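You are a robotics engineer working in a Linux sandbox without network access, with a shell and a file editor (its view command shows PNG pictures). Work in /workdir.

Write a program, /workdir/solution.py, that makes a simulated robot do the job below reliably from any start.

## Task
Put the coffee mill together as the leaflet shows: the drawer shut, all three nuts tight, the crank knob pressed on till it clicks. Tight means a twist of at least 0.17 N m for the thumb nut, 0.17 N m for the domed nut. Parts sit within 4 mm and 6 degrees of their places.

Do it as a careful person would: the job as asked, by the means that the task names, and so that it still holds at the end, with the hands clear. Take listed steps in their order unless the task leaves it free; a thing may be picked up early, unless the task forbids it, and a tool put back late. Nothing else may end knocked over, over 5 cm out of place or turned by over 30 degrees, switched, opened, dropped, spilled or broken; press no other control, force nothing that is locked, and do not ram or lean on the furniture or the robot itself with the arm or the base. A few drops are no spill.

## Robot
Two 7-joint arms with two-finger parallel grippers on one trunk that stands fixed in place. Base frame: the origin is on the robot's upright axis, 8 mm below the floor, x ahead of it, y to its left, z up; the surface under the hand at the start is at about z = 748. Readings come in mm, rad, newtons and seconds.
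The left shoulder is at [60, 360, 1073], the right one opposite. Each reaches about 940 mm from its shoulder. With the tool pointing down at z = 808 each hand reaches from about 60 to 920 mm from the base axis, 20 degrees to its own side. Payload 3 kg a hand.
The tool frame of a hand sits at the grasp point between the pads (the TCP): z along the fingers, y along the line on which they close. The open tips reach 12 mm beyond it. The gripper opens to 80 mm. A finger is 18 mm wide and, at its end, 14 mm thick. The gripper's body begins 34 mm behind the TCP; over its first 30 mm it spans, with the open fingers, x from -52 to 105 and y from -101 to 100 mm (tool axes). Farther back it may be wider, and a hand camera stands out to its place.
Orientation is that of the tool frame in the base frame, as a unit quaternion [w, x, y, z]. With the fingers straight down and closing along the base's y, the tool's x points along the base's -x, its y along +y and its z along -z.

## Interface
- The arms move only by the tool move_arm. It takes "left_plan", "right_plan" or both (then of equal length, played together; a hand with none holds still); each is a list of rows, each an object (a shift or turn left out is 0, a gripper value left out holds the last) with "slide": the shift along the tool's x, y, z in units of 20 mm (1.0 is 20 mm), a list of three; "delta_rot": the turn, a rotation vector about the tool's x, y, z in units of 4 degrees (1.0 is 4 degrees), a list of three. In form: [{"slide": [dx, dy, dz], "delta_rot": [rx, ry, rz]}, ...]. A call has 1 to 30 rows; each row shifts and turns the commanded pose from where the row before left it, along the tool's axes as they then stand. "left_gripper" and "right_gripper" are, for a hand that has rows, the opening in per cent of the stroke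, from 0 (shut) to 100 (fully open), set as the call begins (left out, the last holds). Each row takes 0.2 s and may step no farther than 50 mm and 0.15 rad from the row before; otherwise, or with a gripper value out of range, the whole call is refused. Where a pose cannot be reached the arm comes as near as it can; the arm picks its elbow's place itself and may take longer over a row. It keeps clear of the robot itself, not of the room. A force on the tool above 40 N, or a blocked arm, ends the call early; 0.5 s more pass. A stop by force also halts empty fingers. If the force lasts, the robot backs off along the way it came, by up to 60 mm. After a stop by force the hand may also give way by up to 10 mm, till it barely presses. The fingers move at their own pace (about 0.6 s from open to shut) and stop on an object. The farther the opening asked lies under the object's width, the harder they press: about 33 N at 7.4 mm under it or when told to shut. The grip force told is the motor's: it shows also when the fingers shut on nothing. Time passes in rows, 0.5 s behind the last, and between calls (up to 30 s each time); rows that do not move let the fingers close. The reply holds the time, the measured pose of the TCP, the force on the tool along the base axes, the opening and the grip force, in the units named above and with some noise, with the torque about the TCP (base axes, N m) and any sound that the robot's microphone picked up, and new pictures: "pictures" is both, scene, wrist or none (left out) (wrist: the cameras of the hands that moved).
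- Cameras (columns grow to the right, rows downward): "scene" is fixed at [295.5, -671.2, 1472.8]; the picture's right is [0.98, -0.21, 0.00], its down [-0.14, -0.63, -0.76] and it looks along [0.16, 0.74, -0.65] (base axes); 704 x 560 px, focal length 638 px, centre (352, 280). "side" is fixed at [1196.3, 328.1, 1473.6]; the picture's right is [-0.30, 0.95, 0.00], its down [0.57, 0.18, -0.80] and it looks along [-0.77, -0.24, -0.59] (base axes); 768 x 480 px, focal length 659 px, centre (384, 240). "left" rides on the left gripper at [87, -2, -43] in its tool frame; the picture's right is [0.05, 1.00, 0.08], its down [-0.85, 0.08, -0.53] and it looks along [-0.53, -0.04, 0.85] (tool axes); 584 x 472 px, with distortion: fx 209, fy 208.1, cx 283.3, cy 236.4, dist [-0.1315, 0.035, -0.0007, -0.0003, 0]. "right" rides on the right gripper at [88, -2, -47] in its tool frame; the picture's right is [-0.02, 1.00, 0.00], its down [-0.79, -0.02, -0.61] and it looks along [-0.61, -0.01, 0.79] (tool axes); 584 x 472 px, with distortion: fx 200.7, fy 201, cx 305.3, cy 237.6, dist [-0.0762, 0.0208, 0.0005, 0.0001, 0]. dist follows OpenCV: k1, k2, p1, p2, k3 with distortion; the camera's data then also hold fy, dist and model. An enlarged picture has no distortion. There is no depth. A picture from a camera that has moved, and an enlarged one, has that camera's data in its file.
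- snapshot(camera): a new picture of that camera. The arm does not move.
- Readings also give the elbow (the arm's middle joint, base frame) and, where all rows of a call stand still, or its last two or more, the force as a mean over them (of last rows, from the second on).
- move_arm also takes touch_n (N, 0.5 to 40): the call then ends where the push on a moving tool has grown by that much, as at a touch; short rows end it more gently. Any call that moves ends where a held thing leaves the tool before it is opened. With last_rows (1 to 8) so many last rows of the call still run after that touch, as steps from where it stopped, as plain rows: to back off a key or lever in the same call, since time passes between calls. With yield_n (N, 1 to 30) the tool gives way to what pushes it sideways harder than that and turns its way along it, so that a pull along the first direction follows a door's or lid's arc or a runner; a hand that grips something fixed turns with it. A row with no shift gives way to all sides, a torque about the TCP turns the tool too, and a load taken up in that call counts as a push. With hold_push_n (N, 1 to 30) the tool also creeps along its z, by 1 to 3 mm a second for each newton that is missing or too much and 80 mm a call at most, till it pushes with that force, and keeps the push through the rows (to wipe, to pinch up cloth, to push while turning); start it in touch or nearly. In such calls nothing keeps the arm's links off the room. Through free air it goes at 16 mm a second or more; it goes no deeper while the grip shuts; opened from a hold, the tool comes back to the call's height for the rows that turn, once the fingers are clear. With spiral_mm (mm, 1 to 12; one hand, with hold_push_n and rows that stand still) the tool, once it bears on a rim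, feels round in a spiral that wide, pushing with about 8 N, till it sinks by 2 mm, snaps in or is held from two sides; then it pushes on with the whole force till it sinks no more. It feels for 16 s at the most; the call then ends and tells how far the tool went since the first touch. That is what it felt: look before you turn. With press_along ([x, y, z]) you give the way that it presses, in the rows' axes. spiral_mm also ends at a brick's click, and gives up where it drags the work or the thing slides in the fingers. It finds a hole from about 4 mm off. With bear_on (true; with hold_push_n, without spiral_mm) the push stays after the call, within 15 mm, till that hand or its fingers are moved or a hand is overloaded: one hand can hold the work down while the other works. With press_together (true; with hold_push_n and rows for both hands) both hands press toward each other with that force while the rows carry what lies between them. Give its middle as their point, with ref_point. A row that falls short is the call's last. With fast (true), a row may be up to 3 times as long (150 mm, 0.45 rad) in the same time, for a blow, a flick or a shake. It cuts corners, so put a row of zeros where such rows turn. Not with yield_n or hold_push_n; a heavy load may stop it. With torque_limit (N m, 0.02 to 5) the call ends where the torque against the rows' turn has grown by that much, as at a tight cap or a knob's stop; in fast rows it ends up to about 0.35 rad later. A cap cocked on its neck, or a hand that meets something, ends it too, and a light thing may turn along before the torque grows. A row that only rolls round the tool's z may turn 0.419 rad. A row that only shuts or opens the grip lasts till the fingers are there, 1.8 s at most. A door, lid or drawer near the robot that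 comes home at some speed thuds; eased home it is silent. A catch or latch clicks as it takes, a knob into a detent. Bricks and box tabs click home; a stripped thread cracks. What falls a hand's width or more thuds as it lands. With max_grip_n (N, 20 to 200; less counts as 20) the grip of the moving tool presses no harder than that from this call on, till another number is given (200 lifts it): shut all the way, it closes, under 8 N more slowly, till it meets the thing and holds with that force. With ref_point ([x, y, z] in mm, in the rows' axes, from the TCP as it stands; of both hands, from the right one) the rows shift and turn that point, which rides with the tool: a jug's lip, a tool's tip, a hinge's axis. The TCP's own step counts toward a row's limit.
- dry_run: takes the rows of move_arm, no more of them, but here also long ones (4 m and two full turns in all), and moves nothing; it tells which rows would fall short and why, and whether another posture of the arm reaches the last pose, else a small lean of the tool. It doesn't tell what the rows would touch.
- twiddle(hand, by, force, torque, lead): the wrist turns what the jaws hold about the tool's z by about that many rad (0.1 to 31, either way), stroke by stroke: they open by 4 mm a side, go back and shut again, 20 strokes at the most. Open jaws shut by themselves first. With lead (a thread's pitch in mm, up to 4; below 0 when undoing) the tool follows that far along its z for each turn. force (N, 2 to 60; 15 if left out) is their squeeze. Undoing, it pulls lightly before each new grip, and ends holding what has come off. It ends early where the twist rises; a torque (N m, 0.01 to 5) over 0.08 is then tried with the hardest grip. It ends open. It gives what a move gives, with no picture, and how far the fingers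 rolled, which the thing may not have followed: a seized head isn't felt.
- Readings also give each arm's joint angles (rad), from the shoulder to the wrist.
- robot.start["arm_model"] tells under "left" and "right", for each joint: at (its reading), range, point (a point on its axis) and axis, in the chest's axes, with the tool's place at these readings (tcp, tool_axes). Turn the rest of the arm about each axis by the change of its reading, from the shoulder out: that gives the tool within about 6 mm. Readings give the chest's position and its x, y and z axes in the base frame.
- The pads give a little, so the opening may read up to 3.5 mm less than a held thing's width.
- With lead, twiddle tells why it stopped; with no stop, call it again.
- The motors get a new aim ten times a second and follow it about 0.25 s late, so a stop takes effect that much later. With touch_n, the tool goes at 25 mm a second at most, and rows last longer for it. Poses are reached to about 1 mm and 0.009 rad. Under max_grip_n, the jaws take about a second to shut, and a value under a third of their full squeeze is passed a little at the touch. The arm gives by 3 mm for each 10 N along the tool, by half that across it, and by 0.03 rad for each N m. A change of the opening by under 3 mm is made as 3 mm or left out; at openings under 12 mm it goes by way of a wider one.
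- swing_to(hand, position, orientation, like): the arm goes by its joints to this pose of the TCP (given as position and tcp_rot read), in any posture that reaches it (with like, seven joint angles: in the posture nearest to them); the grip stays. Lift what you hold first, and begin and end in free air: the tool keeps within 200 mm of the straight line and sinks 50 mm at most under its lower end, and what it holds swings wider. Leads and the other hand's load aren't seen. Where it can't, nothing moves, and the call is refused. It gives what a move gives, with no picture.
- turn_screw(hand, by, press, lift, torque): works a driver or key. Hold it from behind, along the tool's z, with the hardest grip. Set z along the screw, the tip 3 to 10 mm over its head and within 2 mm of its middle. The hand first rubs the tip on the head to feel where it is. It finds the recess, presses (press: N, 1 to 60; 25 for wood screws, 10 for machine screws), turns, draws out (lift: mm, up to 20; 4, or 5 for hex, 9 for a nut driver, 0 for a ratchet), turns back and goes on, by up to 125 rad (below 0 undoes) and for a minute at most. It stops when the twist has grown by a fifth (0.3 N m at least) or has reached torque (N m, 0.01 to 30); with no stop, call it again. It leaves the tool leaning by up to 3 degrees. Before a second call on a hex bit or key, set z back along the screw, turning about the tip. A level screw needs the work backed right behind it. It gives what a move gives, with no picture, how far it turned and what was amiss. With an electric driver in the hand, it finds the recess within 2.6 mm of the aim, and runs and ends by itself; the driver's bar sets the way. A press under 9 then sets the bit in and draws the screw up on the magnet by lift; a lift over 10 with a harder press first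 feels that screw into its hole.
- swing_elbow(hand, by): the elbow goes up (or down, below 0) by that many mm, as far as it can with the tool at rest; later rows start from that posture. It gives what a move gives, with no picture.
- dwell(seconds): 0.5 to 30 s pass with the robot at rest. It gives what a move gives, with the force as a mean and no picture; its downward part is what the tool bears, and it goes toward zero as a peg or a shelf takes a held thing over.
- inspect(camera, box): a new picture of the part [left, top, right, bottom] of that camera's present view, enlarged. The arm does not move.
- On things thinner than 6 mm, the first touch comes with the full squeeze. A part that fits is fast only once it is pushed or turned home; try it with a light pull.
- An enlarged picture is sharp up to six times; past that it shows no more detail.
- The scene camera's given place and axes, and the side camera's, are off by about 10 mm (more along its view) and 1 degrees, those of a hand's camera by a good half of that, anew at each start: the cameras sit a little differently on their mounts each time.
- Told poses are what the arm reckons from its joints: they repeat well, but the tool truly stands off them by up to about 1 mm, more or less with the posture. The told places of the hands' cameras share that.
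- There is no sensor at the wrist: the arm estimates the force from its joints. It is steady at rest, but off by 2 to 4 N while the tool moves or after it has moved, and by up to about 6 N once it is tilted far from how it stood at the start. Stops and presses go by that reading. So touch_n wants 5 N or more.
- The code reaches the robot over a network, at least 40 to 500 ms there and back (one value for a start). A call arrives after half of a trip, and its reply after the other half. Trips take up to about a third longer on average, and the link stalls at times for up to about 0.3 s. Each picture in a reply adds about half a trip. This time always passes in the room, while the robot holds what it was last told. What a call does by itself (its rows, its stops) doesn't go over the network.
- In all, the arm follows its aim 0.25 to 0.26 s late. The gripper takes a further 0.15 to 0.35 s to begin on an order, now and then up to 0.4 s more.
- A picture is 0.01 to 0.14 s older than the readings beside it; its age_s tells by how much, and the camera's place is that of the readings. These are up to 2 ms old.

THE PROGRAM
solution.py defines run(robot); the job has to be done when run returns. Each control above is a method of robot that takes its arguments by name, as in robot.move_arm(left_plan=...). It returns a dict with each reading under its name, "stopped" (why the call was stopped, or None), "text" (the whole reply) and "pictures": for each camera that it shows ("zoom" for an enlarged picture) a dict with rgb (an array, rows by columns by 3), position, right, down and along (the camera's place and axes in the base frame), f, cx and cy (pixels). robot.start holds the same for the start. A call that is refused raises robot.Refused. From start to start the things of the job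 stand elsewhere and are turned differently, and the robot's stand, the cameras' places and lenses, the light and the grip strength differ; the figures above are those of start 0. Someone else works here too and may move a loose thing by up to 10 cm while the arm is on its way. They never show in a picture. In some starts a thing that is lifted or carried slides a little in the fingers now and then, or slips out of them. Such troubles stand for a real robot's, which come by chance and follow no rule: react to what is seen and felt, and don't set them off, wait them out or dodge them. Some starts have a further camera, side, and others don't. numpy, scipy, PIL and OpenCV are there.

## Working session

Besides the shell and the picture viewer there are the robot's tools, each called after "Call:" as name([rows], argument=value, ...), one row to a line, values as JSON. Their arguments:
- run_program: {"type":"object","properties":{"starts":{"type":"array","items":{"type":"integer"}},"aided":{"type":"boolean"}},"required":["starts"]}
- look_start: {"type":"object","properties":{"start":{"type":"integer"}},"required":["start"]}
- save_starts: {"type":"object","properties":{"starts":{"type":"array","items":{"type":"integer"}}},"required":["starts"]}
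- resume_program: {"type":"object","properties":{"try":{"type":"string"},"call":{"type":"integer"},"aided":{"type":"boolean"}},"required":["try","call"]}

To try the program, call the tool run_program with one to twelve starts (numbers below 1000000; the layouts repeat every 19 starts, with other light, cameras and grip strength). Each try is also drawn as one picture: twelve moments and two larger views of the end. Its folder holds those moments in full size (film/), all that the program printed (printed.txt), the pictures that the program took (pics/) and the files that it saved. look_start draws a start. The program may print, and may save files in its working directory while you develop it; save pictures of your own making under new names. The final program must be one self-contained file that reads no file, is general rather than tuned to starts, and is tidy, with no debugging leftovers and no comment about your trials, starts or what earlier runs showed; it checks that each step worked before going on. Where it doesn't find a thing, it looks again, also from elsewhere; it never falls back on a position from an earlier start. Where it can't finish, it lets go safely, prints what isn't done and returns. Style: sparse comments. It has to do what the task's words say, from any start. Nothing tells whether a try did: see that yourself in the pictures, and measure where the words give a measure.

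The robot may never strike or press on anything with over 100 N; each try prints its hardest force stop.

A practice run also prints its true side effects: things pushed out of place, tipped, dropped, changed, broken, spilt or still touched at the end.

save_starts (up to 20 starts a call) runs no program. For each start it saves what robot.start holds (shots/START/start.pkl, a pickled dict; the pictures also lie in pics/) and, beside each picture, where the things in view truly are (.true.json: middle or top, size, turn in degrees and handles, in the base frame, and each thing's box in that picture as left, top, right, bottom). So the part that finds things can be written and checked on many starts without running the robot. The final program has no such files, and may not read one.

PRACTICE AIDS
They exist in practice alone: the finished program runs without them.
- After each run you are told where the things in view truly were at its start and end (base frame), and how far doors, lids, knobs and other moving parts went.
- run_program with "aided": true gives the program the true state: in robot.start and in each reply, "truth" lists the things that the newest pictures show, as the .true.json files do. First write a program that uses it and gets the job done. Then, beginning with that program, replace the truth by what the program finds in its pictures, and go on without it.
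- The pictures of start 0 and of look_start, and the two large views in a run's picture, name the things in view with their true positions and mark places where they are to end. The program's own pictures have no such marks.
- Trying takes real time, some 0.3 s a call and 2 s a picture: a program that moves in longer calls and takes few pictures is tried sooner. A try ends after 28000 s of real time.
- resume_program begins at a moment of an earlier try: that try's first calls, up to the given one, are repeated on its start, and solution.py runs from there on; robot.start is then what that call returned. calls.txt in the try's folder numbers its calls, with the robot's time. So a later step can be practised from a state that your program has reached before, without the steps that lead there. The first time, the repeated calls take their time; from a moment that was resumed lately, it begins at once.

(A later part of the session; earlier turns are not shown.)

```bash
cd /workdir && cat src/h_fit.py
```

```text
# ---------------------------------------------------------------- fitting the parts

PITCH, TIGHT, NUT_GRIP, BACKLASH = 1.0, 0.24, 26, 5.0


def likeliest(aims, landings):
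    """Where to try next for a hole that has been missed so far; it is less sure along the camera's view."""
    grid = np.mgrid[-3:3.01:0.15, -2.1:2.11:0.15].transpose(1, 2, 0)
    chance = (1 + ((grid / [1.3, 0.9]) ** 2).sum(-1)) ** -2.5
    for points, weight in ((aims, 0.25), (landings, 0.75)):
        for point in points:
            chance *= 1 - weight * np.exp(-(norm(grid - point, axis=-1) / 0.42) ** 4)
    return grid.reshape(-1, 2)[cv2.GaussianBlur(chance, (0, 0), 2).argmax()]


def ramp(a, b, step):
    """Angles from a to b that begin gently."""
    done = np.cumsum(np.minimum(step / 3 * np.arange(1, 99), step))
    return [*(a + np.sign(b - a) * done[done < abs(b - a)]), b]


class Fitter(Planner):
    def look_past_load(self, arm, points):
        view = arm.look(points)
        view.blockers += [(arm.load.mesh, arm.T @ arm.hold)] if arm.load else []
        return view

    def look_at_mill(self, arm):
        points = np.vstack([t.cloud()[::20] for t in self.mill()])
        return self.look_past_load(arm, points[points[:, 2] > self.table + (90 if self.part('ring').seated else 0)])

    def spin(self, degrees):
        """Turns the model of the spindle and of all that turns with it."""
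        axis = self.part('spindle').T
        for thing in self.mill():
            if thing.kind in ('spindle', 'setting ring', 'crank', 'domed nut', 'knob'):
                thing.T = axis @ turn(EZ, degrees) @ inv(axis) @ thing.T

    def sight_host(self, host, views):
        lean = 0.3 if self.part('bridge').seated else 1.0
        prior, reach, step = ([0.5, 0.5, 0.2, 0, 0, 3], 3, 4) if host.kind == 'crank' else ([0, 0, 0.2, lean, lean, 6], 2, 15)
        fits = [self.refit(host, views, prior, reach, host.T @ turn(EZ, step * k)) for k in (0, -1, 1, -2, 2, 3)]
        host.T = clearly_better(best_fit(fits), fits[0])[0]
        print('  host', ps(inv(self.case.T) @ host.T), apply(inv(self.case.T) @ host.T, [0, 0, 140]), [(round(yaw_of(T)), round(float(q), 2)) for T, q in fits], true('spindle'))  #DEV

    def way_in(self, fitting, way):
        """The part's pose when it has that far still to go, on whatever it is threaded onto."""
        T = self.case.T @ short_of(fitting._replace(seat=self.sized(fitting.seat)), way)
        host = fitting.host and self.part(fitting.host).T
        if fitting.kind == 'lid':
            T = T @ shift(y=np.interp(way, [0, 5.5, 12], [0, -1, 3]))  # past the bridge, then inside the hopper's rim
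        elif fitting.host == 'crank':
            T[:2, 3] = apply(host, np.array([CRANK_PIN_X, 0, 20]) * self.scale)[:2]
        elif fitting.host:
            T[:2, 3] = apply(host, [0, 0, T[2, 3] - host[2, 3]])[:2]
        return T @ turn(EZ, wrap(yaw_of(host) - yaw_of(T), 90)) if fitting.kind in ('setting ring', 'crank') else T

    def halts(self, fitting):
        """Where the part may come to rest on its way in; a drawer that is half out droops, a spindle off its bearing leans."""
        ledge = self.on_case(shift(0, -CASE_LEDGE, CASE_FLOOR))
        poses = [ledge @ turn(EX, 4 * (fitting.kind == 'drawer' and way > 50)) @ inv(ledge) @ self.way_in(fitting, way)
                 for way in np.arange(0, fitting.depth, 4)]
        if fitting.kind == 'spindle':
            poses += [self.on_case(turn(EZ, yaw) @ LEANING_SPINDLE) for yaw in range(0, 360, 9)]
        return poses

    def line_up(self, arm, fitting, path):
        """Brings the load before its place, and looks how the two stand."""
        depth = fitting.depth * self.scale
        aside = 26 * (fitting.kind in ('bridge', 'crank'))
        before = (lambda: shift(z=4) @ path(depth + 17)) if fitting.kind == 'drawer' else (lambda: path(depth + 10))
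        height = max(50, self.table + 190 - before()[2, 3])
        self.travel(arm, arm.drawn_in(shift(z=height) @ before() @ inv(arm.hold) @ shift(y=aside)))
        self.check_hold(arm)
        views = [self.look_at_mill(arm)]
        self.sight_mill(views, 4)
        size = 50 if fitting.kind in ('drawer', 'ring', 'spindle', 'hopper', 'lid') else 18
        near = apply(path(0.0), block(-size, size, -size, size, -5, min(depth, 50) + 5).V)
        views.append(self.look_past_load(arm, near))
        arm.move(before() @ inv(arm.hold) @ shift(y=aside), 12)
        views.append(self.look_past_load(arm, near))
        self.sight_mill(views)
        if fitting.host:
            self.sight_host(self.part(fitting.host), views[1:])
        self.check_hold(arm)

    def lower(self, arm, fitting, path, pecks=16, lift=3.0):
        """Lowers the load along its path, feeling round where it meets an edge; tells how far it has still to go."""
        across = np.array([unit(np.cross(EZ, arm.T[:3, 1])), unit(arm.T[:3, 1] * [1, 1, 0])])
        depth, spread, offset, twist = fitting.depth * self.scale, fitting.spread, np.zeros(2), 0.0

        def tool(way):
            return pose(spread * offset @ across) @ path(way) @ turn(EZ, twist) @ inv(arm.hold)

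        def left():
            return (arm.T @ arm.hold - path(0.0))[2, 3]

        def aside():
            return across @ (arm.T @ arm.hold - path(left()))[:3, 3] / spread

        above, start = (tool(min(depth + way, left())) for way in (8, 2.5))
        arm.go(between(arm.aim, above, 4) + between(above, start, 2))
        arm.home_in(start, point=arm.hold[:3, 3], tries=2)
        for _ in range(5):
            arm.follow([tool(way) for way in np.arange(left() - 1, fitting.release - 4, -1.5)], touch_n=7)
            edge, aims, landings, drift = left(), [offset], [aside()], np.zeros(2)
            print('  down to', round(edge, 2), aside(), arm.force, now())  #DEV
            if edge < fitting.release + fitting.slack:
                break
            for peck in range(pecks if edge > depth - 4 else pecks // 2):
                aims.append(likeliest(aims, landings))
                offset, twist = aims[-1] - drift, fitting.play * (0, 1, -1, 2, -2)[peck % 5]
                lifted = shift(z=tool(edge + lift)[2, 3] - arm.aim[2, 3]) @ arm.aim
                down = [tool(edge + way) for way in (lift, 1.5, 0, -1.5, -3)]
                arm.go([lifted, *between(lifted, down[0], 8), *down], rest=0)
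                landings.append(aside())
                drift += (aside() - aims[-1]) / (peck + 3)
                print('    peck', round(edge - left(), 2), offset, aside(), twist, arm.force)  #DEV
                if left() < edge - 1.6:
                    break
            else:
                break
        return left()

    def straddle(self, arm, fitting, path):
        """Gets the bridge over the shoulder of the loose spindle by sight, then onto the studs; tells the way left."""
        spindle = self.part('spindle')
        first, view_axis = spindle.T, unit(arm.T[:3, 0] * [1, 1, 0])
        for guess in (0, 0.5, -0.5, 0, 0.9, -0.9) * 2:
            left = self.lower(arm, fitting._replace(release=17.5 * self.scale, play=0.0), path, 4)
            if left < 19.7 * self.scale:
                spindle.T = self.on_case(LEAFLET[2].seat) @ turn(EZ, yaw_of(spindle.T) - yaw_of(self.case.T))
                arm.move(shift(z=1.3) @ arm.T, 2)
                return self.lower(arm, fitting, path, 24, 1.5)
            spindle.T = first
            arm.go([shift(z=3) @ arm.T, path(left + 3) @ inv(arm.hold)], rest=4)
            view = self.look_past_load(arm, apply(arm.T @ arm.hold, block(-12, 12, -12, 12, 0, 32).V))
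            seen = best_fit(self.refit(spindle, [view], [1, 1, 0, 0, 0, 5], 2, first @ turn(EZ, yaw)) for yaw in range(0, 90, 15))[0]
            off = np.clip((seen - first)[:3, 3], -1.5, 1.5)
            spindle.T = pose(first[:3, 3] + off + (guess - 0.4 * off @ view_axis) * view_axis, seen)
            print('  in hole', off @ arm.T[:3, :3], apply(inv(arm.T @ arm.hold) @ seen, SPINDLE_SHOULDER * self.scale * EZ), guess)  #DEV
        return left

    def tip_in(self, arm, fitting, path):
        """Dips one side of the ring into its hole, brings it up to the wall and lowers the other; tells the way left."""
        depth, cloud = fitting.depth * self.scale, self.cloud(arm.load)

        def tool(side, deep, aside, tilt):
            T = path(depth - deep)
            return pose(T[:3, 3] + aside * side) @ turn(np.cross(EZ, side), tilt) @ pose(R=T) @ inv(arm.hold)

        back = unit(np.cross(arm.T[:3, 1], EZ))
        side = max(back, -back, key=lambda side: min(self.room(arm, tool(side, 2, 1, 7), arm.width, cloud), 3))
        course = [tool(side, *at) for at in ((-5, -1.5, 7), (-0.6, -1.5, 7), (0.3, 1.8, 7), (4, 1.8, 4), (7, 0.5, 0),
                                             (depth + 3, 0.3, 0))]
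        arm.go(between(arm.aim, course[0], 3, 0.03))
        arm.home_in(course[0], point=arm.hold[:3, 3], tries=2)
        for _ in range(3):
            rest = [T for A, B in zip(course, course[1:]) for T in between(A, B, 1.2, 0.02)]
            arm.follow([T for T in rest if (T @ arm.hold)[2, 3] < (arm.T @ arm.hold)[2, 3] + 0.3], touch_n=10)
            left = (arm.T @ arm.hold - path(0.0))[2, 3]
            print('  down to', round(left, 2), side @ back, inv(arm.T)[:3, :3] @ (arm.T @ arm.hold - path(left))[:3, 3], arm.force, now())  #DEV
            if left < fitting.slack:
                break
        return left

    def slide_in(self, arm, fitting, path):
        """Enters the drawer by one corner, squares it and slides it in; tells how far it has still to go."""
        depth, side = fitting.depth * self.scale, np.sign(arm.grip.G[0, 3])
        corner = shift(side * DRAWER_HALF * self.scale, depth)

        def tool(deep, aside, z, askew=0.0):
            lean = turn(EZ, 7 * side * askew) @ turn(EY, 1.5 * side * askew) @ turn(EX, -1 - askew)
            return path(depth - deep) @ corner @ shift(side * aside, 0, z) @ lean @ inv(corner) @ inv(arm.hold)

        def deep():
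            return depth + (inv(path(0.0)) @ arm.T @ arm.hold)[1, 3]

        for aside, z in ((1.2, -1.0), (3.0, -2.0), (0.0, 0.0)):
            course = [tool(-3.5, aside - 4, 4, 1), tool(-3.5, aside - 4, z, 1), tool(5, aside - 4, z, 1),
                      tool(6, aside, z, 1), tool(8, aside, z), tool(14, aside / 2, z / 2)]
            arm.go(between(arm.aim, course[0], 3, 0.03))
            arm.home_in(course[0], point=(arm.hold @ corner)[:3, 3], tries=2)
            arm.follow([T for A, B in zip(course, course[1:]) for T in between(A, B, 1.5, 0.015)], touch_n=10)
            self.sight_mill([self.look_at_mill(arm)], 1.5, [shift(y=y) for y in (0, 4, 8, 12)], 5)
            print('  drawer in', round(deep(), 1), arm.force)  #DEV
            if deep() > 9:
                arm.touch(tool(depth - fitting.release * self.scale, 0, 0), 10, 3)
                return depth - deep()
            arm.move(tool(-7, 0, 0), 3)
            arm.move(tool(-12, 0, 4), 3)
            self.check_hold(arm)
        return depth

    def look_over(self, arm, thing, *starts, moves=(np.eye(4),)):
        """Looks at a part from where the hand is and from higher up; tells whether it is near one of the poses."""
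        views = [arm.look(thing.corners(20))]
        arm.move(arm.drawn_in(shift(z=55) @ arm.aim), 14)
        views += [arm.look(thing.corners(20)), self.look_at_mill(arm)]
        starts = [inv(self.case.T) @ T for T in (thing.T, *starts)]
        for view in views:
            view.blockers.append(thing.solid)
        self.sight_mill(views, 3, moves)
        if thing.kind == 'knob':
            self.sight_host(self.part('crank'), views)
        for view in views:
            view.blockers.pop()
        prior = [1.5, 1.5, 0.3, 0.2, 0.2, 1] if thing.kind == 'drawer' else [1.5, 1.5, 3, 2, 2, 4]
        fits = [self.refit(thing, views[:2], prior, 3, self.case.T @ T) for T in starts]
        thing.T, quality = best_fit(fits)
        print('  over', thing.kind, ps(inv(self.case.T) @ thing.T), [round(float(q), 2) for _, q in fits], true(thing.kind, self, thing))  #DEV
        return quality + thing.leeway > MILL_FIT

    def off_seat(self, thing, fitting):
        """How far the part is short of its seat, how far beside its way there, and how much it leans."""
        off = inv(self.way_in(fitting, 0.0)) @ thing.T
        way = (short_of(fitting, 1.0) - fitting.seat)[:3, 3]
        return off[:3, 3] @ way, norm(np.cross(off[:3, 3], way)), angle(off[:3, 2], EZ)

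    def in_place(self, thing, fitting):
        short, beside, lean = self.off_seat(thing, fitting)
        loose_fit = fitting.slack > 3
        return (-3 < short < fitting.slack + 0.5 and beside < (8 if fitting.kind == 'drawer' else 3)
                and lean < (12 if loose_fit else 5.5) and all(arm.load is not thing for arm in self.arms))

    def put_on(self, thing, fitting):
        hold = self.fetch(thing, fitting)
        arm, way_round = hold.arm, pose(R=inv(self.on_case(fitting.seat)) @ hold.T)

        def path(way):
            return self.way_in(fitting, way) @ way_round

        self.line_up(arm, fitting, path)
        thing.guesses = [inv(self.case.T) @ T @ way_round for T in self.halts(fitting)]
        ways_in = {'drawer': self.slide_in, 'ring': self.tip_in, 'spindle': partial(self.lower, pecks=32),
                   'bridge': self.straddle, 'lid': partial(self.lower, pecks=6)}
        left, depth = ways_in.get(fitting.kind, self.lower)(arm, fitting, path), fitting.depth * self.scale
        if left > {'spindle': 4.5, 'bridge': 15.0, 'lid': 4.0}.get(fitting.kind, depth - 2.2):
            arm.go([path(way) @ inv(arm.hold) for way in np.arange(left + 3, max(left, depth) + 16, 3)])
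            raise Trouble(f'the {thing.kind} did not go in')
        self.let_go(arm, hold.opening)
        if not self.look_over(arm, thing, *self.case.T @ thing.guesses):
            raise Trouble(f'the {thing.kind} is not where it was let go', thing)
        print(' mounted', thing.kind, np.array(self.off_seat(thing, fitting)), now())  #DEV

    def mount(self, fitting):
        thing = self.next_part(fitting)
        if not self.in_place(thing, fitting):
            if fitting.kind == 'drawer' and not self.roomy:
                self.make_room()
            self.put_on(thing, fitting)
        if not self.in_place(thing, fitting):
            raise Trouble(f'the {thing.kind} is not in its place')
        if fitting.slack < 3 and fitting.kind not in ('spindle', 'crank'):
            self.level(thing)
        thing.seated = True
        return thing

    def level(self, thing):
        seat = self.on_case(next(f.seat for f in LEAFLET if f.kind == thing.kind))
        thing.T = shift(*thing.T[:2, 3], seat[2, 3]) @ turn(EZ, yaw_of(thing.T))

    def slide_home(self, arm, drawer, fitting):
        """Lifts the drawer level by its knob, so that it passes under the bar in the case, and slides it home."""
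        knob, hold, site = self.sized(pose(DRAWER_KNOB)), inv(arm.T) @ drawer.T, self.case.T

        def tool(way):
            lift = np.interp(way, [0, 40], [1, 3])
            return self.way_in(fitting, way) @ knob @ shift(z=lift) @ turn(EX, -lift / 2) @ inv(knob) @ inv(hold)

        way = self.off_seat(drawer, fitting)[0]
        arm.go(between(arm.aim, tool(way + 2), 1.5, 0.02))
        if way > 46:
            stopped = arm.touch(tool(42), 10, 2)
            self.sight_mill([self.look_at_mill(arm)], 1.5, [shift(y=y) for y in (0, 4, 8, 12)], 5)
            if stopped or self.case.T is not site:
                return
        arm.touch(tool(-3.5), 12, 2)
        print('  pushed', ps(inv(tool(0)) @ arm.T), arm.force)  #DEV

    def shut(self, drawer, fitting):
        arms = self.pushers(self.case.T, self.cloud(drawer, self.case), 1)
        if not arms:
            self.make_room()
            raise Trouble('there was no room to push the drawer')
        arm, width, drawer.seated = arms[0], WAISTS['drawer'][0][3] * self.scale, False
        self.travel(arm, shift(z=38) @ self.on_case(short_of(fitting, 66) @ AT_DRAWER_KNOB), width + 12)
        views = [self.look_at_mill(arm), arm.look(apply(self.case.T, block(-50, 50, -170, -50, 0, 60).V))]
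        self.sight_mill(views[:1], 4)
        drawer.T, quality = best_fit(self.refit(drawer, views[1:], [1, 2, 2, 2, 0.3, 1.5], 3, T, T) for T in self.halts(fitting))
        print('  drawer at', ps(inv(self.case.T) @ drawer.T), round(quality, 2), true('drawer', self, drawer))  #DEV
        T = drawer.T @ self.sized(AT_DRAWER_KNOB)
        course = between(arm.aim, shift(z=22) @ T, 5) + between(shift(z=22) @ T, T, 3)
        if quality + self.case.leeway < MILL_FIT or not arm.follow(course, touch_n=10):
            raise Trouble('the hand did not get to the knob of the drawer', self.case)
        arm.home_in(T, tries=2)
        arm.fingers(0)
        print('  knob width', arm.width)  #DEV
        if abs(arm.width - width) < 3:
            self.slide_home(arm, drawer, fitting)
        arm.fingers(width + 9)
        arm.move(pose(35 * EZ - 15 * self.case.T[:3, 1]) @ arm.T, 6)
        if not self.look_over(arm, drawer, *self.halts(fitting)) or self.off_seat(drawer, fitting)[0] > 2.2:
            raise Trouble('the drawer is not shut')
        drawer.seated = self.closed = True

    def come_over(self, arm, thing, yaw, opening):
        """Brings the hand over a part of the mill and finds just where it is."""
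        top = apply(thing.T, [0, 0, thing.mesh.V[:, 2].max() + TIP])
        self.travel(arm, tool_pose(top + 75 * EZ, yaw), 45)
        views = [self.look_at_mill(arm), arm.look(thing.corners(16))]
        self.sight_mill(views[:1], 4)
        top = apply(thing.T, [0, 0, thing.mesh.V[:, 2].max() + TIP])
        arm.move(tool_pose(top + 16 * EZ, yaw), 14)
        views.append(arm.look(thing.corners(16)))
        self.sight_mill(views)
        fits = [self.refit(thing, views[1:], [1, 1, 2, 1, 1, 0], 2, shift(z=z) @ thing.T) for z in (0, -3, -6, 3)]
        thing.T, quality = clearly_better(best_fit(fits), fits[0])
        print('  come over', ps(inv(self.case.T) @ thing.T), round(quality, 2))  #DEV
        if quality + self.case.leeway < MILL_FIT:
            raise Trouble(f'the {thing.kind} is not where it was', self.case)
        arm.fingers(opening)

    def handiest(self, thing, lift):
        """The arm that stands most easily over a part."""
        p = thing.middle + lift * EZ
        return min(self.arms, key=lambda arm: arm.strain(tool_pose(p, arm.easy_yaw(p))) + arm.miss(pose(p))[0] / 500)

    def screw(self, arm, nut, fitting, first, last):
        """Runs the nut down in strokes between two yaws; tells whether it then stands the twist that makes it tight."""
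        seat, height = self.way_in(fitting, 0.0)[:3, 3], max(self.off_seat(nut, fitting)[0], 0)
        grip = self.grips[nut.kind][0]

        def tool(yaw):
            return tool_pose(seat + (max(height - 0.6, 0) + grip.G[2, 3]) * EZ, yaw)

        def stroke(end, step, **limit):
            arm.follow([arm.aim, *map(tool, ramp(first, end, step))], rest=0, grip=0, max_grip_n=NUT_GRIP, **limit)
            held, stopped, yaw = arm.width, arm.stopped, first + wrap(lean_and_yaw(arm.aim)[1] - first + 160) - 160
            print('   stroke', round(first - yaw), round(height, 1), arm.width, arm.force, arm.torque[2], bool(stopped))  #DEV
            if abs(held - grip.width) > 3.5 or stopped and 'torque' not in stopped:
                raise Trouble(f'the fingers lost the {nut.kind}')
            arm.go([arm.aim, *map(tool, ramp(yaw, first, 23.5))], rest=0, grip=grip.width + 7)
            return bool(stopped)

        if arm.touch(tool(first), 10, 3) and arm.miss(tool(first))[0] > 2:
            raise Trouble(f'the fingers met something by the {nut.kind}')
        arm.home_in(tool(first), tries=2)
        while height > -0.4:
            stroke(last, 23.5)
            height -= PITCH * (first - last) / 360
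        for _ in range(int(900 / (first - last))):
            if all(stroke(first - 60, 6, torque_limit=TIGHT) for _ in range(2)):
                for _ in range(2):
                    stroke(first - 80, 10)  # the pads slip before the thread is harmed
                return True
            stroke(last, 23.5)
        return False

    def tighten(self, nut, fitting):
        opening = self.grips[nut.kind][0].width + 7
        if nut.kind == 'thumb nut':
            arm, sweep, stud = self.handiest(nut, 100), 130, self.sized(fitting.seat)
            yaw = arm.easy_yaw(nut.middle)
            moves = [stud @ turn(EZ, -a) @ inv(stud) for a in range(0, 45, 4)]  # a tight nut may take the mill along
        else:
            teams = list(self.teams(self.case.T, yaw_of(self.part('crank').T)))
            if not teams:
                raise Trouble('found no way to hold the crank')
            _, arm, yaw = min(teams, key=lambda team: team[0] + 2 * sum(abs(wrap(team[2] - b)) < 12 for b in self.posts))
            sweep, moves = 40, [np.eye(4)]
            self.posts.append(yaw)
        self.come_over(arm, nut, yaw, opening)
        other = self.other(arm)
        if fitting.host:
            self.fly(other, shift(z=30) @ self.post(self.case.T, yaw, 80), 0)
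            other.move(self.post(self.case.T, yaw, 30), 12)
            other.move(self.post(self.case.T, yaw), 6)
            print('  post', other.miss(self.post(self.case.T, yaw)), other.force)  #DEV
        above = arm.aim
        try:
            arm.move(tool_pose(above[:3, 3], yaw + sweep))
            tight = self.screw(arm, nut, fitting, yaw + sweep, yaw - sweep)
        finally:
            arm.fingers(opening)
            lifted = pose(above[:3, 3], arm.aim)
            arm.go(between(arm.aim, lifted, 8) + arm.arc(lifted, above, 8))
            if fitting.host:
                other.move(self.post(self.case.T, yaw - 5, 30), 6)
                other.move(shift(z=30) @ self.post(self.case.T, yaw, 80), 12)
                self.fly(other, self.berth(other, nut.middle))
                self.spin(yaw + 13 - yaw_of(self.part('crank').T))
                self.level(self.part('crank'))
        before, nut.T = nut.T, self.way_in(fitting, 0.0)
        seen = self.look_over(arm, nut, before, shift(z=3) @ nut.T, moves=moves)
        if not seen or self.off_seat(nut, fitting)[0] > 1.5 or not tight:
            raise Trouble(f'the {nut.kind} is not tight')

    def sight_crank(self, arm):
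        crank, axis = self.part('crank'), self.part('spindle').T
        view = arm.look(apply(self.case.T, circle(100 * self.scale, 185 * self.scale)))
        prior = [0.4, 0.4, 0.3, 0, 0, 5]
        T, quality = self.refit(crank, [view], prior, 8)
        if quality < SURE_FIT:
            starts = (axis @ turn(EZ, yaw) @ inv(axis) @ crank.T for yaw in range(0, 360, 6))
            T, quality = best_fit(fit(crank.mesh, T, [view], prior, 5, [self.part('domed nut').solid]) for T in starts)
        self.spin(yaw_of(T) - yaw_of(crank.T))
        print('  crank', ps(inv(self.case.T) @ T), round(quality, 2), true('crank'), true('spindle'), true('setting ring'), true('case'))  #DEV

    def point_crank(self):
        """Turns the crank, by the tight domed nut, the way that the leaflet shows."""
        nut, grip = self.part('domed nut'), self.grips['domed nut'][0]
        arm = self.handiest(nut, 110)
        for within in (1.0, 1.0, 1.2, 1.5, 1.8, 3.0):
            p, yaw = apply(nut.T, grip.G[:3, 3]), arm.easy_yaw(nut.middle)
            self.travel(arm, tool_pose(p + 105 * EZ, yaw), 45)
            self.sight_crank(arm)
            self.sight_mill([self.look_at_mill(arm)], 3)
            error = wrap(yaw_of(self.case.T) + BACKLASH / 5 - yaw_of(self.part('crank').T))
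            if abs(error) < within:
                return
            self.come_over(arm, nut, yaw - error / 2, grip.width + 7)
            p = apply(nut.T, grip.G[:3, 3])
            arm.touch(tool_pose(p, yaw - error / 2), 10, 3)
            arm.go([arm.aim] + [tool_pose(p, yaw + error * k) for k in -np.cos(np.linspace(0, np.pi, int(abs(error) / 5) + 4)) / 2],
                   rest=3, grip=0, max_grip_n=NUT_GRIP)
            arm.fingers(grip.width + 7)
            self.spin(error)
            arm.move(shift(z=35) @ arm.aim, 8)
        raise Trouble('the crank does not point the way of the leaflet')

    def press(self, knob, fitting):
        arm = self.handiest(knob, 100)
        yaw = arm.easy_yaw(knob.middle)
        self.come_over(arm, knob, yaw, 0)
        seat = self.way_in(fitting, 0.0)
        home = tool_pose(apply(seat, [0, 0, knob.mesh.V[:, 2].max() + TIP]), yaw)
        arm.home_in(shift(z=self.off_seat(knob, fitting)[0] + 4) @ home, tries=2)
        for force in (14, 22, 31):
            arm.touch(shift(z=-20) @ home, force)
            clicked = 'snap' in arm.text or 'click' in arm.text
            print('  pressed', force, (arm.T - home)[:3, 3], arm.force)  #DEV
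            if clicked:
                break
        arm.move(shift(z=30) @ home, 6)
        before, knob.T = knob.T, seat
        if not self.look_over(arm, knob, before) or self.off_seat(knob, fitting)[0] > (2.5 if clicked else 1.0):
            raise Trouble('the knob has not clicked on')
```

```bash
cd /workdir && cat src/g_site.py src/i_job.py
```

```text
# ---------------------------------------------------------------- making room

class Planner(Handler):
    def post(self, site, bearing, out=0.0):
        """The tool's pose where its shut fingers stand in the crank's way."""
        return pose(site[:3, 3]) @ turn(EZ, bearing) @ self.sized(shift(88 + out, 0, 184)) @ turn(EY, 45) @ DOWN @ turn(EZ, 180)

    def teams(self, site, crank_yaw):
        """Ways for one arm to turn the domed nut while the other stops the crank, as (cost, arm, the other's bearing)."""
        nut = apply(site, [0, 0, 200 * self.scale])
        for arm in self.arms:
            other = self.other(arm)
            for aside in np.arange(-45, 31, 7.5):
                bearing = other.bearing(nut) + 180 + aside * other.sign
                tools = [(arm, tool_pose(nut + z * EZ, bearing + yaw)) for z, yaw in ((0, -45), (0, 45), (90, 0))]
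                tools += [(other, self.post(site, bearing, out)) for out in (0, 70)]
                cost = sum(a.strain(T) for a, T in tools) / 3 + abs(aside + 25) / 20
                if cost < np.inf and abs(wrap(bearing - crank_yaw)) > 25 and all(a.posture(T) is not None for a, T in tools):
                    folded_wrist = max(abs(other.posture(self.post(site, bearing))[4]) - 1.4, 0)
                    yield cost + 4 * folded_wrist, arm, bearing

    def boxed_in(self, thing, site):
        """Whether the mill, at the site or a little nearer, will keep the hands from the thing when its turn comes."""
        count = max(k for k, f in enumerate(LEAFLET) if f.kind == thing.kind)
        nearer = pose(6 * unit((thing.middle - site[:3, 3]) * [1, 1, 0]) + 2 * EZ) @ site
        return not any(self.holds(thing, thing.T, cloud=self.grown(nearer, count)))

    def suits(self, site, staying):
        return (self.pushers(site, staying) and any(self.teams(site, yaw_of(site)))
                and all(any(self.places(self.part(f.kind), f, site, self.grown(site, k))) for k, f in enumerate(LEAFLET))
                and (site is self.case.T or self.case_hold(site)))

    def case_hold(self, site):
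        """The best hold in which the case can be slid to the site."""
        cloud = self.cloud(self.case, *(t for t in self.loose() if t.kind != 'spindle'))
        holds = []
        for hold in self.holds(self.case, self.case.T, cloud=cloud):
            tools = [T @ hold.grip.G for T in between(self.case.T, site, 30, 0.25)]
            cost = hold.cost + max(map(hold.arm.strain, tools))
            if cost < np.inf and all(self.room(hold.arm, T, hold.opening, cloud) > 14 and self.reaches(hold.arm, T) for T in tools):
                holds.append(hold._replace(cost=cost))
        return min(holds, key=lambda hold: hold.cost, default=None)

    def sites(self, strict):
        """Poses of the case in which the mill might be built, those with the least shifting about first."""
        things = [t for t in self.things if t not in self.mill()]
        clouds = [t.cloud()[::len(t.cloud()) // (600 if t.kind == 'leaflet' else 120) + 1] for t in things]
        points, owner = np.vstack(clouds), np.repeat(np.arange(len(things)), list(map(len, clouds)))
        kinds = np.array([t.kind for t in things])
        stuck = [t for t in self.loose() if not any(self.holds(t, t.T, cloud=self.grown(self.case.T, 2 * (t.kind == 'spindle'))))
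                 and any(self.holds(t, t.T, cloud=self.cloud(*self.mill(), *self.loose())))]
        movable = [t in self.loose() and t not in stuck for t in things]
        bother = np.where(movable, 1.0 + 8 * (kinds == 'spindle') + (kinds == 'drawer'), 100.0)
        shoulders = np.array([arm.shoulder[:2] for arm in self.arms])
        in_reach = np.array([norm(shoulders - t.middle[:2], axis=1) < 800 for t in things])
        direct = [hold for hold in self.picks(self.part('drawer')) if hold.grip.exact]
        entry, sites = self.sized(short_of(LEAFLET[0], 110)), []
        for x, y, yaw in np.mgrid[-160:161:20, -160:161:20, -165:166:15].reshape(3, -1).T:
            site = shift(x, y) @ self.case.T @ turn(EZ, yaw) if x or y or yaw else self.case.T
            spans = norm(shoulders - site[:2, 3], axis=1)
            swept, before = self.claimed(site, points, 13)
            moved = ~in_reach[:, spans < 750].any(1) & movable
            moved[owner[swept | before & (kinds[owner] != 'drawer')]] = True
            moved[kinds == 'drawer'] |= all(hold.arm.strain(site @ entry @ hold.grip.G) == np.inf for hold in direct)
            cost = bother[moved].sum() + ((spans.min() - 540) / 170) ** 8
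            cost += (site is not self.case.T) * (1.2 + np.hypot(x, y) / 150 + abs(yaw) / 150)
            if cost < 100 and (x == y == 0 or cv2.pointPolygonTest(self.ground, site[:2, 3], True) > 80):
                sites.append((cost, site, ~moved & (kinds != 'drawer')))
        given = []
        for cost, site, stays in sorted(sites, key=lambda s: s[0]):
            if (all(norm(apply(site - T, self.case.mesh.corners()), axis=1).max() > 35 for T in given)
                    and not any(self.boxed_in(t, site) for t in stuck if strict) and self.suits(site, points[stays[owner]])):
                print('site', round(cost, 1), ps(site), 'from', ps(self.case.T))  #DEV
                given.append(site)
                yield site

    def choose_site(self):
        tried = []
        for strict in (True, False):
            for site in islice(self.sites(strict), 6):
                tried.append((Rehearsal(self).steps_done(site), site))
                if tried[-1][0] == len(LEAFLET):
                    return site
        if not tried:
            raise Trouble('found no room to build the mill in')
        return max(tried, key=lambda t: t[0])[1]

    def slide_case(self, site, hold):
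        self.unload()
        self.take(self.case, hold, 9)
        start = self.case.T
        hold.arm.go([shift(z=9) @ T @ inv(hold.arm.hold) for T in between(start, site, 7, 0.06)])
        self.set_down(hold._replace(T=site))
        self.case.T = start
        self.shift_mill(site)
        self.find_again(self.case)
        if not self.case.near(site):
            raise Trouble('the case is not yet where it was to go')

    def move_in(self, site, slide=None):
        """Puts aside what is in the way or could not be reached later, and slides the case to its site."""
        self.goal = site
        for thing in sorted(self.loose(), key=lambda t: -t.middle[2]):
            if self.in_the_way(thing, thing.cloud(), 11).any() or self.boxed_in(thing, site) and self.picks(thing):
                self.put_aside(thing, self.get_at(thing))
        if slide:
            slide()
        self.goal, self.roomy = None, True

    def make_room(self):
        site = self.choose_site()
        self.move_in(site, None if site is self.case.T else partial(self.slide_case, site, self.case_hold(site)))

    def clear_round(self):
        self.move_in(self.case.T)

    def shunt(self):
        """Pushes the half-built mill to where it keeps the hands from none of the parts; tells whether there was a way."""
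        around, fixed = self.cloud(*self.mill()), self.cloud(*self.mill(), *self.loose())
        for ahead in range(40, 221, 30):
            for way in circle(1, 0, 4) @ self.case.T[:3, :3].T:
                site, course = pose(ahead * way) @ self.case.T, np.outer(range(10, ahead + 11, 20), way)
                if (cv2.pointPolygonTest(self.ground, site[:2, 3], True) < 50 or self.claimed(site, fixed, 15)[0].any()
                        or not any(self.teams(site, yaw_of(site))) or Rehearsal(self).steps_done(site) < len(LEAFLET)):
                    continue
                for arm, T in self.pokes(self.case, way, CASE_TOP * self.scale - 12, self.cloud(self.case)):
                    if self.passes(arm, [pose(d) @ T for d in course], around):
                        self.move_in(site, partial(self.push, self.case, arm, T, course))
                        return True
        return False

    def dislodge(self, thing):
        return self.shove(thing, 3) or thing.middle[2] < self.table + 60 and self.shunt() or self.shove(thing, 0)

    def get_at(self, thing):
        """Does what it takes for the fingers to get round the thing; gives the ways to take it."""
        self.unload(thing)
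        for _ in range(4):
            if thing.tipped() and thing.kind in ('drawer', 'bridge', 'lid') and not self.picks(thing) and self.topple(thing):
                continue
            picks = self.uncover(thing)
            if picks:
                return picks
            if not self.dislodge(thing):
                break
        raise Trouble(f'found no way to get at the {thing.kind}', thing)

    def next_part(self, fitting):
        loads = [arm.load for arm in self.arms]
        return max((t for t in self.loose() if t.kind == fitting.kind), key=lambda t: (t in loads, t.middle[2] > self.table + 90))

    def fetch(self, thing, fitting):
        """Takes the thing with a grip from which it can be fitted."""
        for _ in range(6):
            picks, places = self.get_at(thing), list(self.places(thing, fitting, self.case.T))
            way = pair(picks, places)
            if way:
                self.take(thing, way[0])
                return way[1]
            self.carry(thing, *self.detour(thing, picks, places))
        raise Trouble(f'found no way to take the {thing.kind}')


class Rehearsal(Planner):
    """Goes through the job on a copy of the model, with the robot at rest."""

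    def __init__(self, planner):
        vars(self).update(vars(planner))
        self.things, self.arms = list(map(copy, self.things)), list(map(copy, self.arms))
        self.case = self.part('case')
        for arm in self.arms:
            arm.load = None

    def take(self, thing, hold, lift=0.0):
        pass

    def carry(self, thing, pick, place):
        tipped, thing.T = thing.tipped(), place.T
        if tipped:
            self.topple(thing)

    def topple(self, thing):
        thing.T = shift(*thing.middle[:2]) @ self.lies(thing)[0][0]
        return True

    def dislodge(self, thing):
        return False

    def steps_done(self, site):
        try:
            self.move_in(site, partial(self.shift_mill, site))
            for fitting in LEAFLET[len(self.mill()) - 1:]:
                thing, self.closed = self.next_part(fitting), fitting.kind != 'drawer'
                self.fetch(thing, fitting)
                thing.T, thing.seated = self.on_case(fitting.seat), True
        except Trouble as trouble:  #DEV
            print('  rehearsal:', trouble)  #DEV
        except Trouble:
            pass
        return len(self.mill()) - 1


# ---------------------------------------------------------------- the job

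class Job(Fitter):
    def free_hands(self):
        """Notes loads that are gone, and takes empty hands off whatever they are on."""
        for arm in self.arms:
            arm.rows([STILL] * 2)
            arm.aim = arm.T
            if arm.load and not arm.holds_load():
                thing, arm.load = arm.load, None
                if thing is not self.case:
                    thing.T = shift(*arm.T[:2, 3]) @ self.resting(thing, np.eye(4))
                self.lost.append(thing)
            if not arm.load and arm.squeeze > 5 and arm.width > 2:
                arm.fingers(arm.width + 7)
            if arm.load and arm.load is self.case:
                T = arm.T @ arm.hold
                self.set_down(Hold(0.0, arm, arm.grip, shift(*T[:2, 3], self.table) @ turn(EZ, yaw_of(T)), arm.width + 7))
                self.lost.append(self.case)
            elif arm.T[2, 3] < self.table + 290:
                arm.touch(arm.drawn_in(drawn_back(arm.T, 30)), 12, 4)
                arm.touch(arm.drawn_in(shift(z=50) @ arm.aim), 12, 5)
            if arm.tangled():
                p = (*arm.T[:2, 3], self.table + 380)
                arm.follow(between(arm.aim, pose(p, arm.aim), 15))
                arm.swing(arm.drawn_in(tool_pose(p, arm.easy_yaw(p)), 50))

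    def recover(self):
        self.free_hands()
        while self.lost:
            thing = self.lost[0]
            if any(arm.load is thing for arm in self.arms):
                self.put_aside(thing, self.picks(thing))
            before = thing.T
            self.find_again(thing)
            thing.leeway = min(thing.leeway + 0.06, 0.15) if thing.near(before, 3) else 0.0
            self.lost = [t for t in self.lost if t is not thing]

    def insist(self, step, *args):
        for attempt in range(10):
            try:
                if attempt:
                    self.recover()
                return step(*args)
            except Exception as trouble:
                print(f'{trouble}; trying again')
                on_trouble(self, trouble)  #DEV
                self.lost += getattr(trouble, 'things', ())
                last = trouble
        raise Trouble(str(last))

    def fit_part(self, fitting):
        thing = self.mount(fitting)
        finish = {'drawer': self.shut, 'thumb nut': self.tighten, 'domed nut': self.tighten, 'knob': self.press}
        if fitting.kind in finish:
            save(self, (15 - len(self.mill()) + 1, thing))  #DEV
            try:
                finish[fitting.kind](thing, fitting)
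            except Exception as trouble:
                print(traceback.format_exc() if not isinstance(trouble, Trouble) else '>'.join(f.name for f in traceback.extract_tb(trouble.__traceback__)))  #DEV
                thing.seated, thing.guesses = False, list(inv(self.case.T) @ self.halts(fitting))
                raise Trouble(str(trouble), self.case, thing)

    def assemble(self, undone):
        while undone:
            if undone[0].kind in ('ring', 'crank'):
                self.insist(self.clear_round)
            self.insist(self.fit_part, undone[0])
            if undone[0].kind in ('domed nut', 'knob'):
                self.insist(self.point_crank)
            undone.pop(0)
            save(self, (len(undone), None))  #DEV

    def lay_down(self, arm):
        """Lowers the load, however it is held, onto a free place and lets it go."""
        for x, y in self.spots(arm.load, self.cloud(arm.load), [arm])[:1]:
            p = (x, y, self.table + arm.load.size + 30)
            self.travel(arm, tool_pose(p, arm.easy_yaw(p)))
        arm.touch(shift(z=self.table + TIP - arm.T[2, 3]) @ arm.T, step=4)
        self.let_go(arm, arm.width + 7)

    def withdraw(self):
        self.free_hands()
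        try:
            self.unload()
        except Trouble:
            for arm in self.arms:
                if arm.load:
                    self.lay_down(arm)
        self.park()


def run(robot):
    job, undone = Job(robot), list(LEAFLET)
    try:
        job.insist(job.survey)
        job.insist(job.make_room)
        job.assemble(undone)
        print('The mill is put together.')
    except Trouble as trouble:
        print(f'Gave up: {trouble}. Not done: {", ".join(f.kind for f in undone)}.')
    try:
        job.insist(job.withdraw)
    except Trouble as trouble:
        print(f'The hands are not clear: {trouble}.')
```

```bash
cd /workdir && cat src/e_bench.py; cat dev/exp2.py
```

```text
# ---------------------------------------------------------------- what stands where

class Thing:
    def __init__(self, kind, mesh, T):
        self.kind, self.mesh, self.T = kind, mesh, T
        self.seated = False
        self.guesses = []  # where on the case it may have come to rest
        self.barred = ()  # places from which it has kept a hand
        self.leeway = 0.0  # grows each time that it is missed and then found in the same place

    @property
    def solid(self):
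        return self.mesh, self.T

    @property
    def middle(self):
        return self.corners().mean(0)

    @property
    def size(self):
        return norm(np.ptp(self.mesh.V, axis=0))

    def corners(self, margin=0.0):
        return apply(self.T, self.mesh.corners(margin))

    def cloud(self):
        return apply(self.T, self.mesh.cloud())

    def encloses(self, points):
        p = apply(inv(self.T), points)
        return ((p > self.mesh.V.min(0) - 0.5) & (p < self.mesh.V.max(0) + 0.5)).all(1)

    def near(self, T, within=12.0):
        return norm(apply(self.T - T, self.mesh.corners()), axis=1).max() < within

    def tipped(self):
        return self.kind != 'spindle' and angle(self.T[:3, 2], EZ) > (130 if self.kind == 'knob' else 40)

    def turns(self):
        n = TURNS.get(self.kind, ROUND)
        return [turn(EZ, 360 * k / n) for k in range(n)]


def box_gap(boxes, T, points, most=30.0):
    """The least distance of the points from boxes that stand at T."""
    lo, hi = boxes[:, ::2], boxes[:, 1::2]
    p = (points - T[:3, 3]) @ T[:3, :3]
    p = p[((p > lo.min(0) - most) & (p < hi.max(0) + most)).all(1)]
    for a, b in zip(lo, hi):
        near = p[(p[:, 2] > a[2] - most) & (p[:, 2] < b[2] + most)]
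        if len(near):
            most = min(most, norm(np.maximum(np.maximum(a - near, near - b), 0), axis=1).min())
    return most


def box_floors(boxes, T):
    return T[2, 3] + np.minimum(boxes[:, ::2] * T[2, :3], boxes[:, 1::2] * T[2, :3]).sum(1)


# T: the part's pose, turned the way round that suits the grip; opening: of the fingers as they come or go
Hold = namedtuple('Hold', 'cost arm grip T opening')


class Bench:
    """The things on the table, and the ways for a hand to get at them."""

    def __init__(self, robot):
        self.robot = robot
        self.arms = [Arm(robot, 'left'), Arm(robot, 'right')]
        self.table, self.middle, self.things, self.lost = 742.0, 110.0, [], []
        self.case = self.goal = self.ground = None
        self.roomy = self.closed = False
        self.posts = []  # the bearings from which a hand has set out to stop the crank
        self.patience = 0.0  # with a poor likeness; grows with each search of the whole table that finds nothing
        self.set_scale(1.0)

    @property
    def site(self):
        return self.case.T if self.goal is None else self.goal

    def set_scale(self, scale):
        self.scale, self.grips = scale, part_grips(scale)
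        self.meshes = {kind: mesh.scaled(scale) for kind, mesh in part_meshes().items()}
        for thing in self.things:
            thing.mesh = self.meshes.get(thing.kind, thing.mesh)

    def sized(self, T):
        return pose(T[:3, 3] * self.scale, T)

    def on_case(self, T):
        return self.case.T @ self.sized(T)

    def part(self, kind):
        return next(t for t in self.things if t.kind == kind)

    def loose(self):
        return [t for t in self.things if t.kind in self.grips and t not in self.mill()]

    def mill(self):
        return [self.case, *(t for t in self.things if t.seated)]

    def mill_mesh(self):
        return sum((t.mesh.moved(inv(self.case.T) @ t.T) for t in self.mill()[1:]), self.case.mesh)

    def shift_mill(self, T):
        move = T @ inv(self.case.T)
        for thing in self.mill():
            thing.T = move @ thing.T

    def cloud(self, *but):
        return np.vstack([np.zeros((0, 3))] + [t.cloud() for t in self.things if t not in but])

    def solids(self, near, *but):
        return [t.solid for t in self.things if t not in but and norm(t.middle - near) < 220]

    def room(self, arm, T, opening, cloud):
        """The gap between the arm, with its tool at T, and all else; the fingertips may come right down to the table."""
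        gap, bulk = 30.0, arm.bulk(T, opening)
        for points in (cloud[::19], cloud):
            for boxes, at in bulk:
                floors = box_floors(boxes, at) - self.table
                tips = (boxes[:, 4] > -13) & (floors > 0.3)
                gap = box_gap(boxes, at, points, min(gap, floors[~tips].min()))
                if gap <= 0:
                    return gap
        return gap

    def other(self, arm):
        return self.arms[arm is self.arms[0]]

    def berth(self, arm, p):
        """Where a hand waits while the other works at p; None if there is no such place near the table."""
        bearings = np.radians(np.arange(0, 61, 10)) * arm.sign
        places = arm.shoulder + np.c_[320 * np.cos(bearings), 320 * np.sin(bearings), 0 * bearings + 70]
        places = places[(np.abs(places[:, 1] - self.middle) < 660) | (bearings == 0)]
        gaps = np.minimum(norm((places - p)[:, :2], axis=1), 420)
        return tool_pose(places[gaps.argmax()], 0) if gaps.max() > 320 else None

    def reaches(self, arm, T):
        return self.berth(self.other(arm), T[:3, 3]) is not None and arm.posture(T) is not None

    def holds(self, thing, T, grips=None, arms=None, cloud=None):
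        """For each arm and grip, the best way to have the hand on the thing when it stands at T."""
        cloud = self.cloud(thing) if cloud is None else cloud
        cloud = cloud[norm((cloud - T[:3, 3])[:, :2], axis=1) < 420]
        poses = [T @ S for S in thing.turns()]
        for grip in grips or (pinches(thing.kind, self.scale) if thing.tipped() else self.grips[thing.kind]):
            tools = np.array(poses) @ grip.G
            downward = np.flatnonzero((tools[:, 2, 2] < -0.6) & (np.abs(tools[:, 2, 1]) < 0.7))
            for arm in arms or self.arms:
                best = None
                for strain, k in sorted((arm.strain(tools[k]) + 6 * abs(tools[k, 2, 1]), k) for k in downward):
                    if strain + grip.cost + 1 >= (best.cost if best else np.inf):
                        break
                    gap, spare = self.finger_room(arm, tools[k], grip.width, cloud)
                    cost = strain + grip.cost + 12 / np.clip(gap, 0.1, 12) + 14 / spare - 1
                    if gap > 2 and (not best or cost < best.cost) and self.comes_down(arm, tools[k], grip.width + spare, cloud):
                        best = Hold(cost, arm, grip, poses[k], grip.width + spare)
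                if best:
                    yield best

    def comes_down(self, arm, tool, opening, cloud):
        """Whether the hand can come straight down to the tool's pose, past what overhangs."""
        boxes, above = hand_boxes(opening), drawn_back(tool, 20)
        high = cloud[cloud[:, 2] > max(self.table + 130, above[2, 3])]
        return (all(box_gap(boxes, shift(z=h) @ above, high, 6) > 5 for h in range(15, 190, 15))
                and all(self.reaches(arm, shift(z=h) @ tool) for h in (0, 110)))

    def finger_room(self, arm, tool, width, cloud):
        """The gap round the hand on its way to a grip, and how much wider than the grip the fingers may be."""
        for spare in (14.0, 7.0):
            low = self.room(arm, tool, width + spare, cloud)
            gap = min(self.room(arm, drawn_back(tool, h), width + spare, cloud) for h in (4, 25)) if low > 0.8 else 0.0
            if gap > 4.5:
                break
        return gap, spare

    def travel(self, arm, T, opening=None):
        other = self.other(arm)
        berth = self.berth(other, T[:3, 3])
        if berth is None:
            raise Trouble('the hands would come too near each other')
        aside = other.sign * (other.T[1, 3] - berth[1, 3]) > -10 and norm((other.T[:3, 3] - other.shoulder)[:2]) < 345
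        if not aside or other.T[2, 3] < berth[2, 3] - 10:
            self.fly(other, berth)
        self.fly(arm, T, opening)

    def fly(self, arm, T, opening=None):
        """Goes to T. Near the shoulder it goes by the joints, or the elbow would swing out to the side."""
        def inside(P):
            return norm((P[:3, 3] - arm.shoulder)[:2]) < 470

        if inside(T) and T[2, 3] > self.table + 340:
            above = shift(z=T[2, 3] - arm.T[2, 3]) @ arm.T
            self.cross(arm, next(filter(inside, [*arm.arc(above, T, 20), T])), opening)
            if np.abs(arm.q[[2, 4]]).max() > 0.2 and arm.swing(T):
                return
        self.cross(arm, T, opening)
        if T[2, 3] > self.table + 200:
            arm.raise_elbow()
        if T[2, 3] > self.table + 340 and arm.tangled():
            arm.swing(T)

    def cross(self, arm, T, opening):
        """Up, across above everything in the way, and down to T."""
        cloud = self.cloud(arm.load)
        width = max(arm.width, opening or 0)
        load, pace = (arm.load.mesh.box(), 0.55) if arm.load else (None, 1.0)

        def gap(P):
            hand = min(self.room(arm, P, width, cloud), box_gap(hand_boxes(0)[:10], P, cloud), P[2, 3] - TIP - self.table)
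            if not arm.load:
                return hand
            return min(hand, box_gap(load, P @ arm.hold, cloud), box_floors(load, P @ arm.hold)[0] - self.table + 8)

        start = arm.aim = arm.T
        for height in np.arange(min(start[2, 3], T[2, 3], self.table + 460), self.table + 480, 20):
            a, b = (arm.drawn_in(shift(z=height - P[2, 3]) @ P) if height > P[2, 3] else P for P in (start, T))
            across = arm.arc(a, b, 36 * pace)
            if all(gap(P) > 20 for P in [a, b, *across]):
                break
        rise = [*between(start, a, 25 * pace), a] if a is not start else []
        sink = [b, *between(b, T, 18)] if b is not T else []
        arm.go(rise + across + sink, grip=opening)

    def park(self):
        for arm in sorted(self.arms, key=lambda arm: arm.T[2, 3]):
            berth = self.berth(arm, self.other(arm).shoulder)
            if arm.miss(berth)[0] > 10:
                self.fly(arm, berth)

    def refit(self, thing, views, prior, reach, T=None, axes=None):
        T = thing.T if T is None else T
        return fit(thing.mesh, T, views, prior, reach, self.solids(apply(T, thing.mesh.corners().mean(0)), thing), axes)

import traceback, json, io
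class Counted:
    def __init__(s,r,n=0): s.r=r; s.n=n; s.start=r.start; s.Refused=r.Refused; TR['robot']=s
    def __getattr__(s,k):
        f=getattr(s.r,k)
        def g(**a):
            s.n+=1; return f(**a)
        return g
def save(B,tag=''):
    ix=lambda t: None if t is None else B.things.index(t)
    if isinstance(tag,tuple): tag=(tag[0],ix(tag[1]))
    pickle.dump(dict(things=[(t.kind,None if t.kind in B.meshes else (t.mesh.V,t.mesh.F),t.T,t.seated) for t in B.things],table=B.table,scale=B.scale,ground=B.ground,roomy=B.roomy,
      at=[(a.told,a.q,a.elbow,a.width) for a in B.arms],arms=[dict(drift=a.drift,offset=a.offset,mount=a.mount,hold=a.hold,bias=a.bias,lens=a.lens,bracket=a.bracket,load=ix(a.load),grip=a.load and next((k for k,g in enumerate(B.grips[a.load.kind]) if g is a.grip),tuple(a.grip))) for a in B.arms],
      middle=B.middle,model=B.robot.start['arm_model'],n=B.robot.n,tag=tag),open(f'state_{B.robot.n}.pkl','wb'))
    print('== saved',B.robot.n,tag,now())
def load(cls,robot,path):
    S=pickle.load(open(path,'rb')); robot.start['arm_model']=S['model']; robot.n=S['n']
    robot.start['pictures']={k:a['lens'] for k,a in zip(('left','right'),S['arms'])}
    B=cls(robot); B.table=S['table']; B.set_scale(S['scale']); B.ground=S['ground']; B.roomy=S.get('roomy',True); B.middle=S['middle']
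    for k,m,T,se in S['things']:
        t=Thing(k,B.meshes[k] if m is None else Mesh(*m),T); t.seated=se; B.things.append(t)
    B.case=B.part('case'); B.closed=B.part('drawer').seated and S['tag']!=(14,B.things.index(B.part('drawer')))
    for a,d in zip(B.arms,S['arms']):
        a.__dict__.update(d); a.aim=a.T
        if a.load is not None: a.load=B.things[a.load]; a.grip=Grip(*a.grip) if isinstance(a.grip,tuple) else B.grips[a.load.kind][a.grip]
    return B,S['tag']
NAME={'case':'mill case','drawer':'grounds drawer','ring':'burr ring','spindle':'burr spindle','hopper':'bean hopper','bridge':'bridge bar','lid':'half lid','sleeve':'spacer sleeve','crank':'crank arm','knob':'crank knob'}
def true(k,B=None,thing=None):
    L=[t for t in TR.get('last') or [] if t['name']==NAME.get(k,k)]
    if not L: return ''
    if thing is None: return f"T:{k[:3]} yaw {L[0]['yaw']:.0f}"
    t=min(L,key=lambda t:norm(t['centre']-thing.middle)); return f"T: d{t['centre']-thing.middle} yaw {wrap(t['yaw']-yaw_of(B.case.T)):.0f} tilt {t['tilt']}"
def on_trouble(B,e):
    tb=traceback.extract_tb(e.__traceback__); print('!! TROUBLE',now(),'>'.join(f.name for f in tb[1:]),'' if isinstance(e,Trouble) else f'BUG {e!r} line {tb[-1].lineno}')
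    TR['troubles']=TR.get('troubles',0)+1
    if B.ground is not None: save(B,(14-len(B.mill())+1,None))
    if TR['troubles']>=TR.get('most',6): raise SystemError('too many troubles')
def run(robot):
    global print
    import builtins; LOG=open('log.txt','w'); print=lambda *a: builtins.print(*a,file=LOG,flush=True)
    robot=Counted(robot); C={'T0':robot.start['t']}; exec(CONFIG,C); TR['most']=C.get('MOST',6); TR['draw']=C.get('DRAW',True)
    try:
        if robot.start['t']>0: B,tag=load(Job,robot,'/workdir/runs/'+C['RES']+'.pkl')
        else:
            B=Job(robot); TR['draw']=False; B.insist(B.survey); tag='survey'; save(B,tag); TR['draw']=C.get('DRAW',True)
        if tag=='survey' and C.get('EXEC'): tag=(14,None)
        if tag=='survey': B.insist(B.make_room); tag=(14,None); save(B,tag)
        undone=LEAFLET[14-tag[0]:C.get('UPTO',14)]
        if tag[1] is not None:
            real=B.mount
            def once(f): B.mount=real; return B.things[tag[1]]
            B.mount=once
        if C.get('EXEC'): exec(open('/workdir/dev/steps.py').read(),{**globals(),**locals()})
        else: B.assemble(undone); B.withdraw(); print('DONE',now())
    except (Exception) as e: print('FAILED',now(),traceback.format_exc()[-900:])
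```

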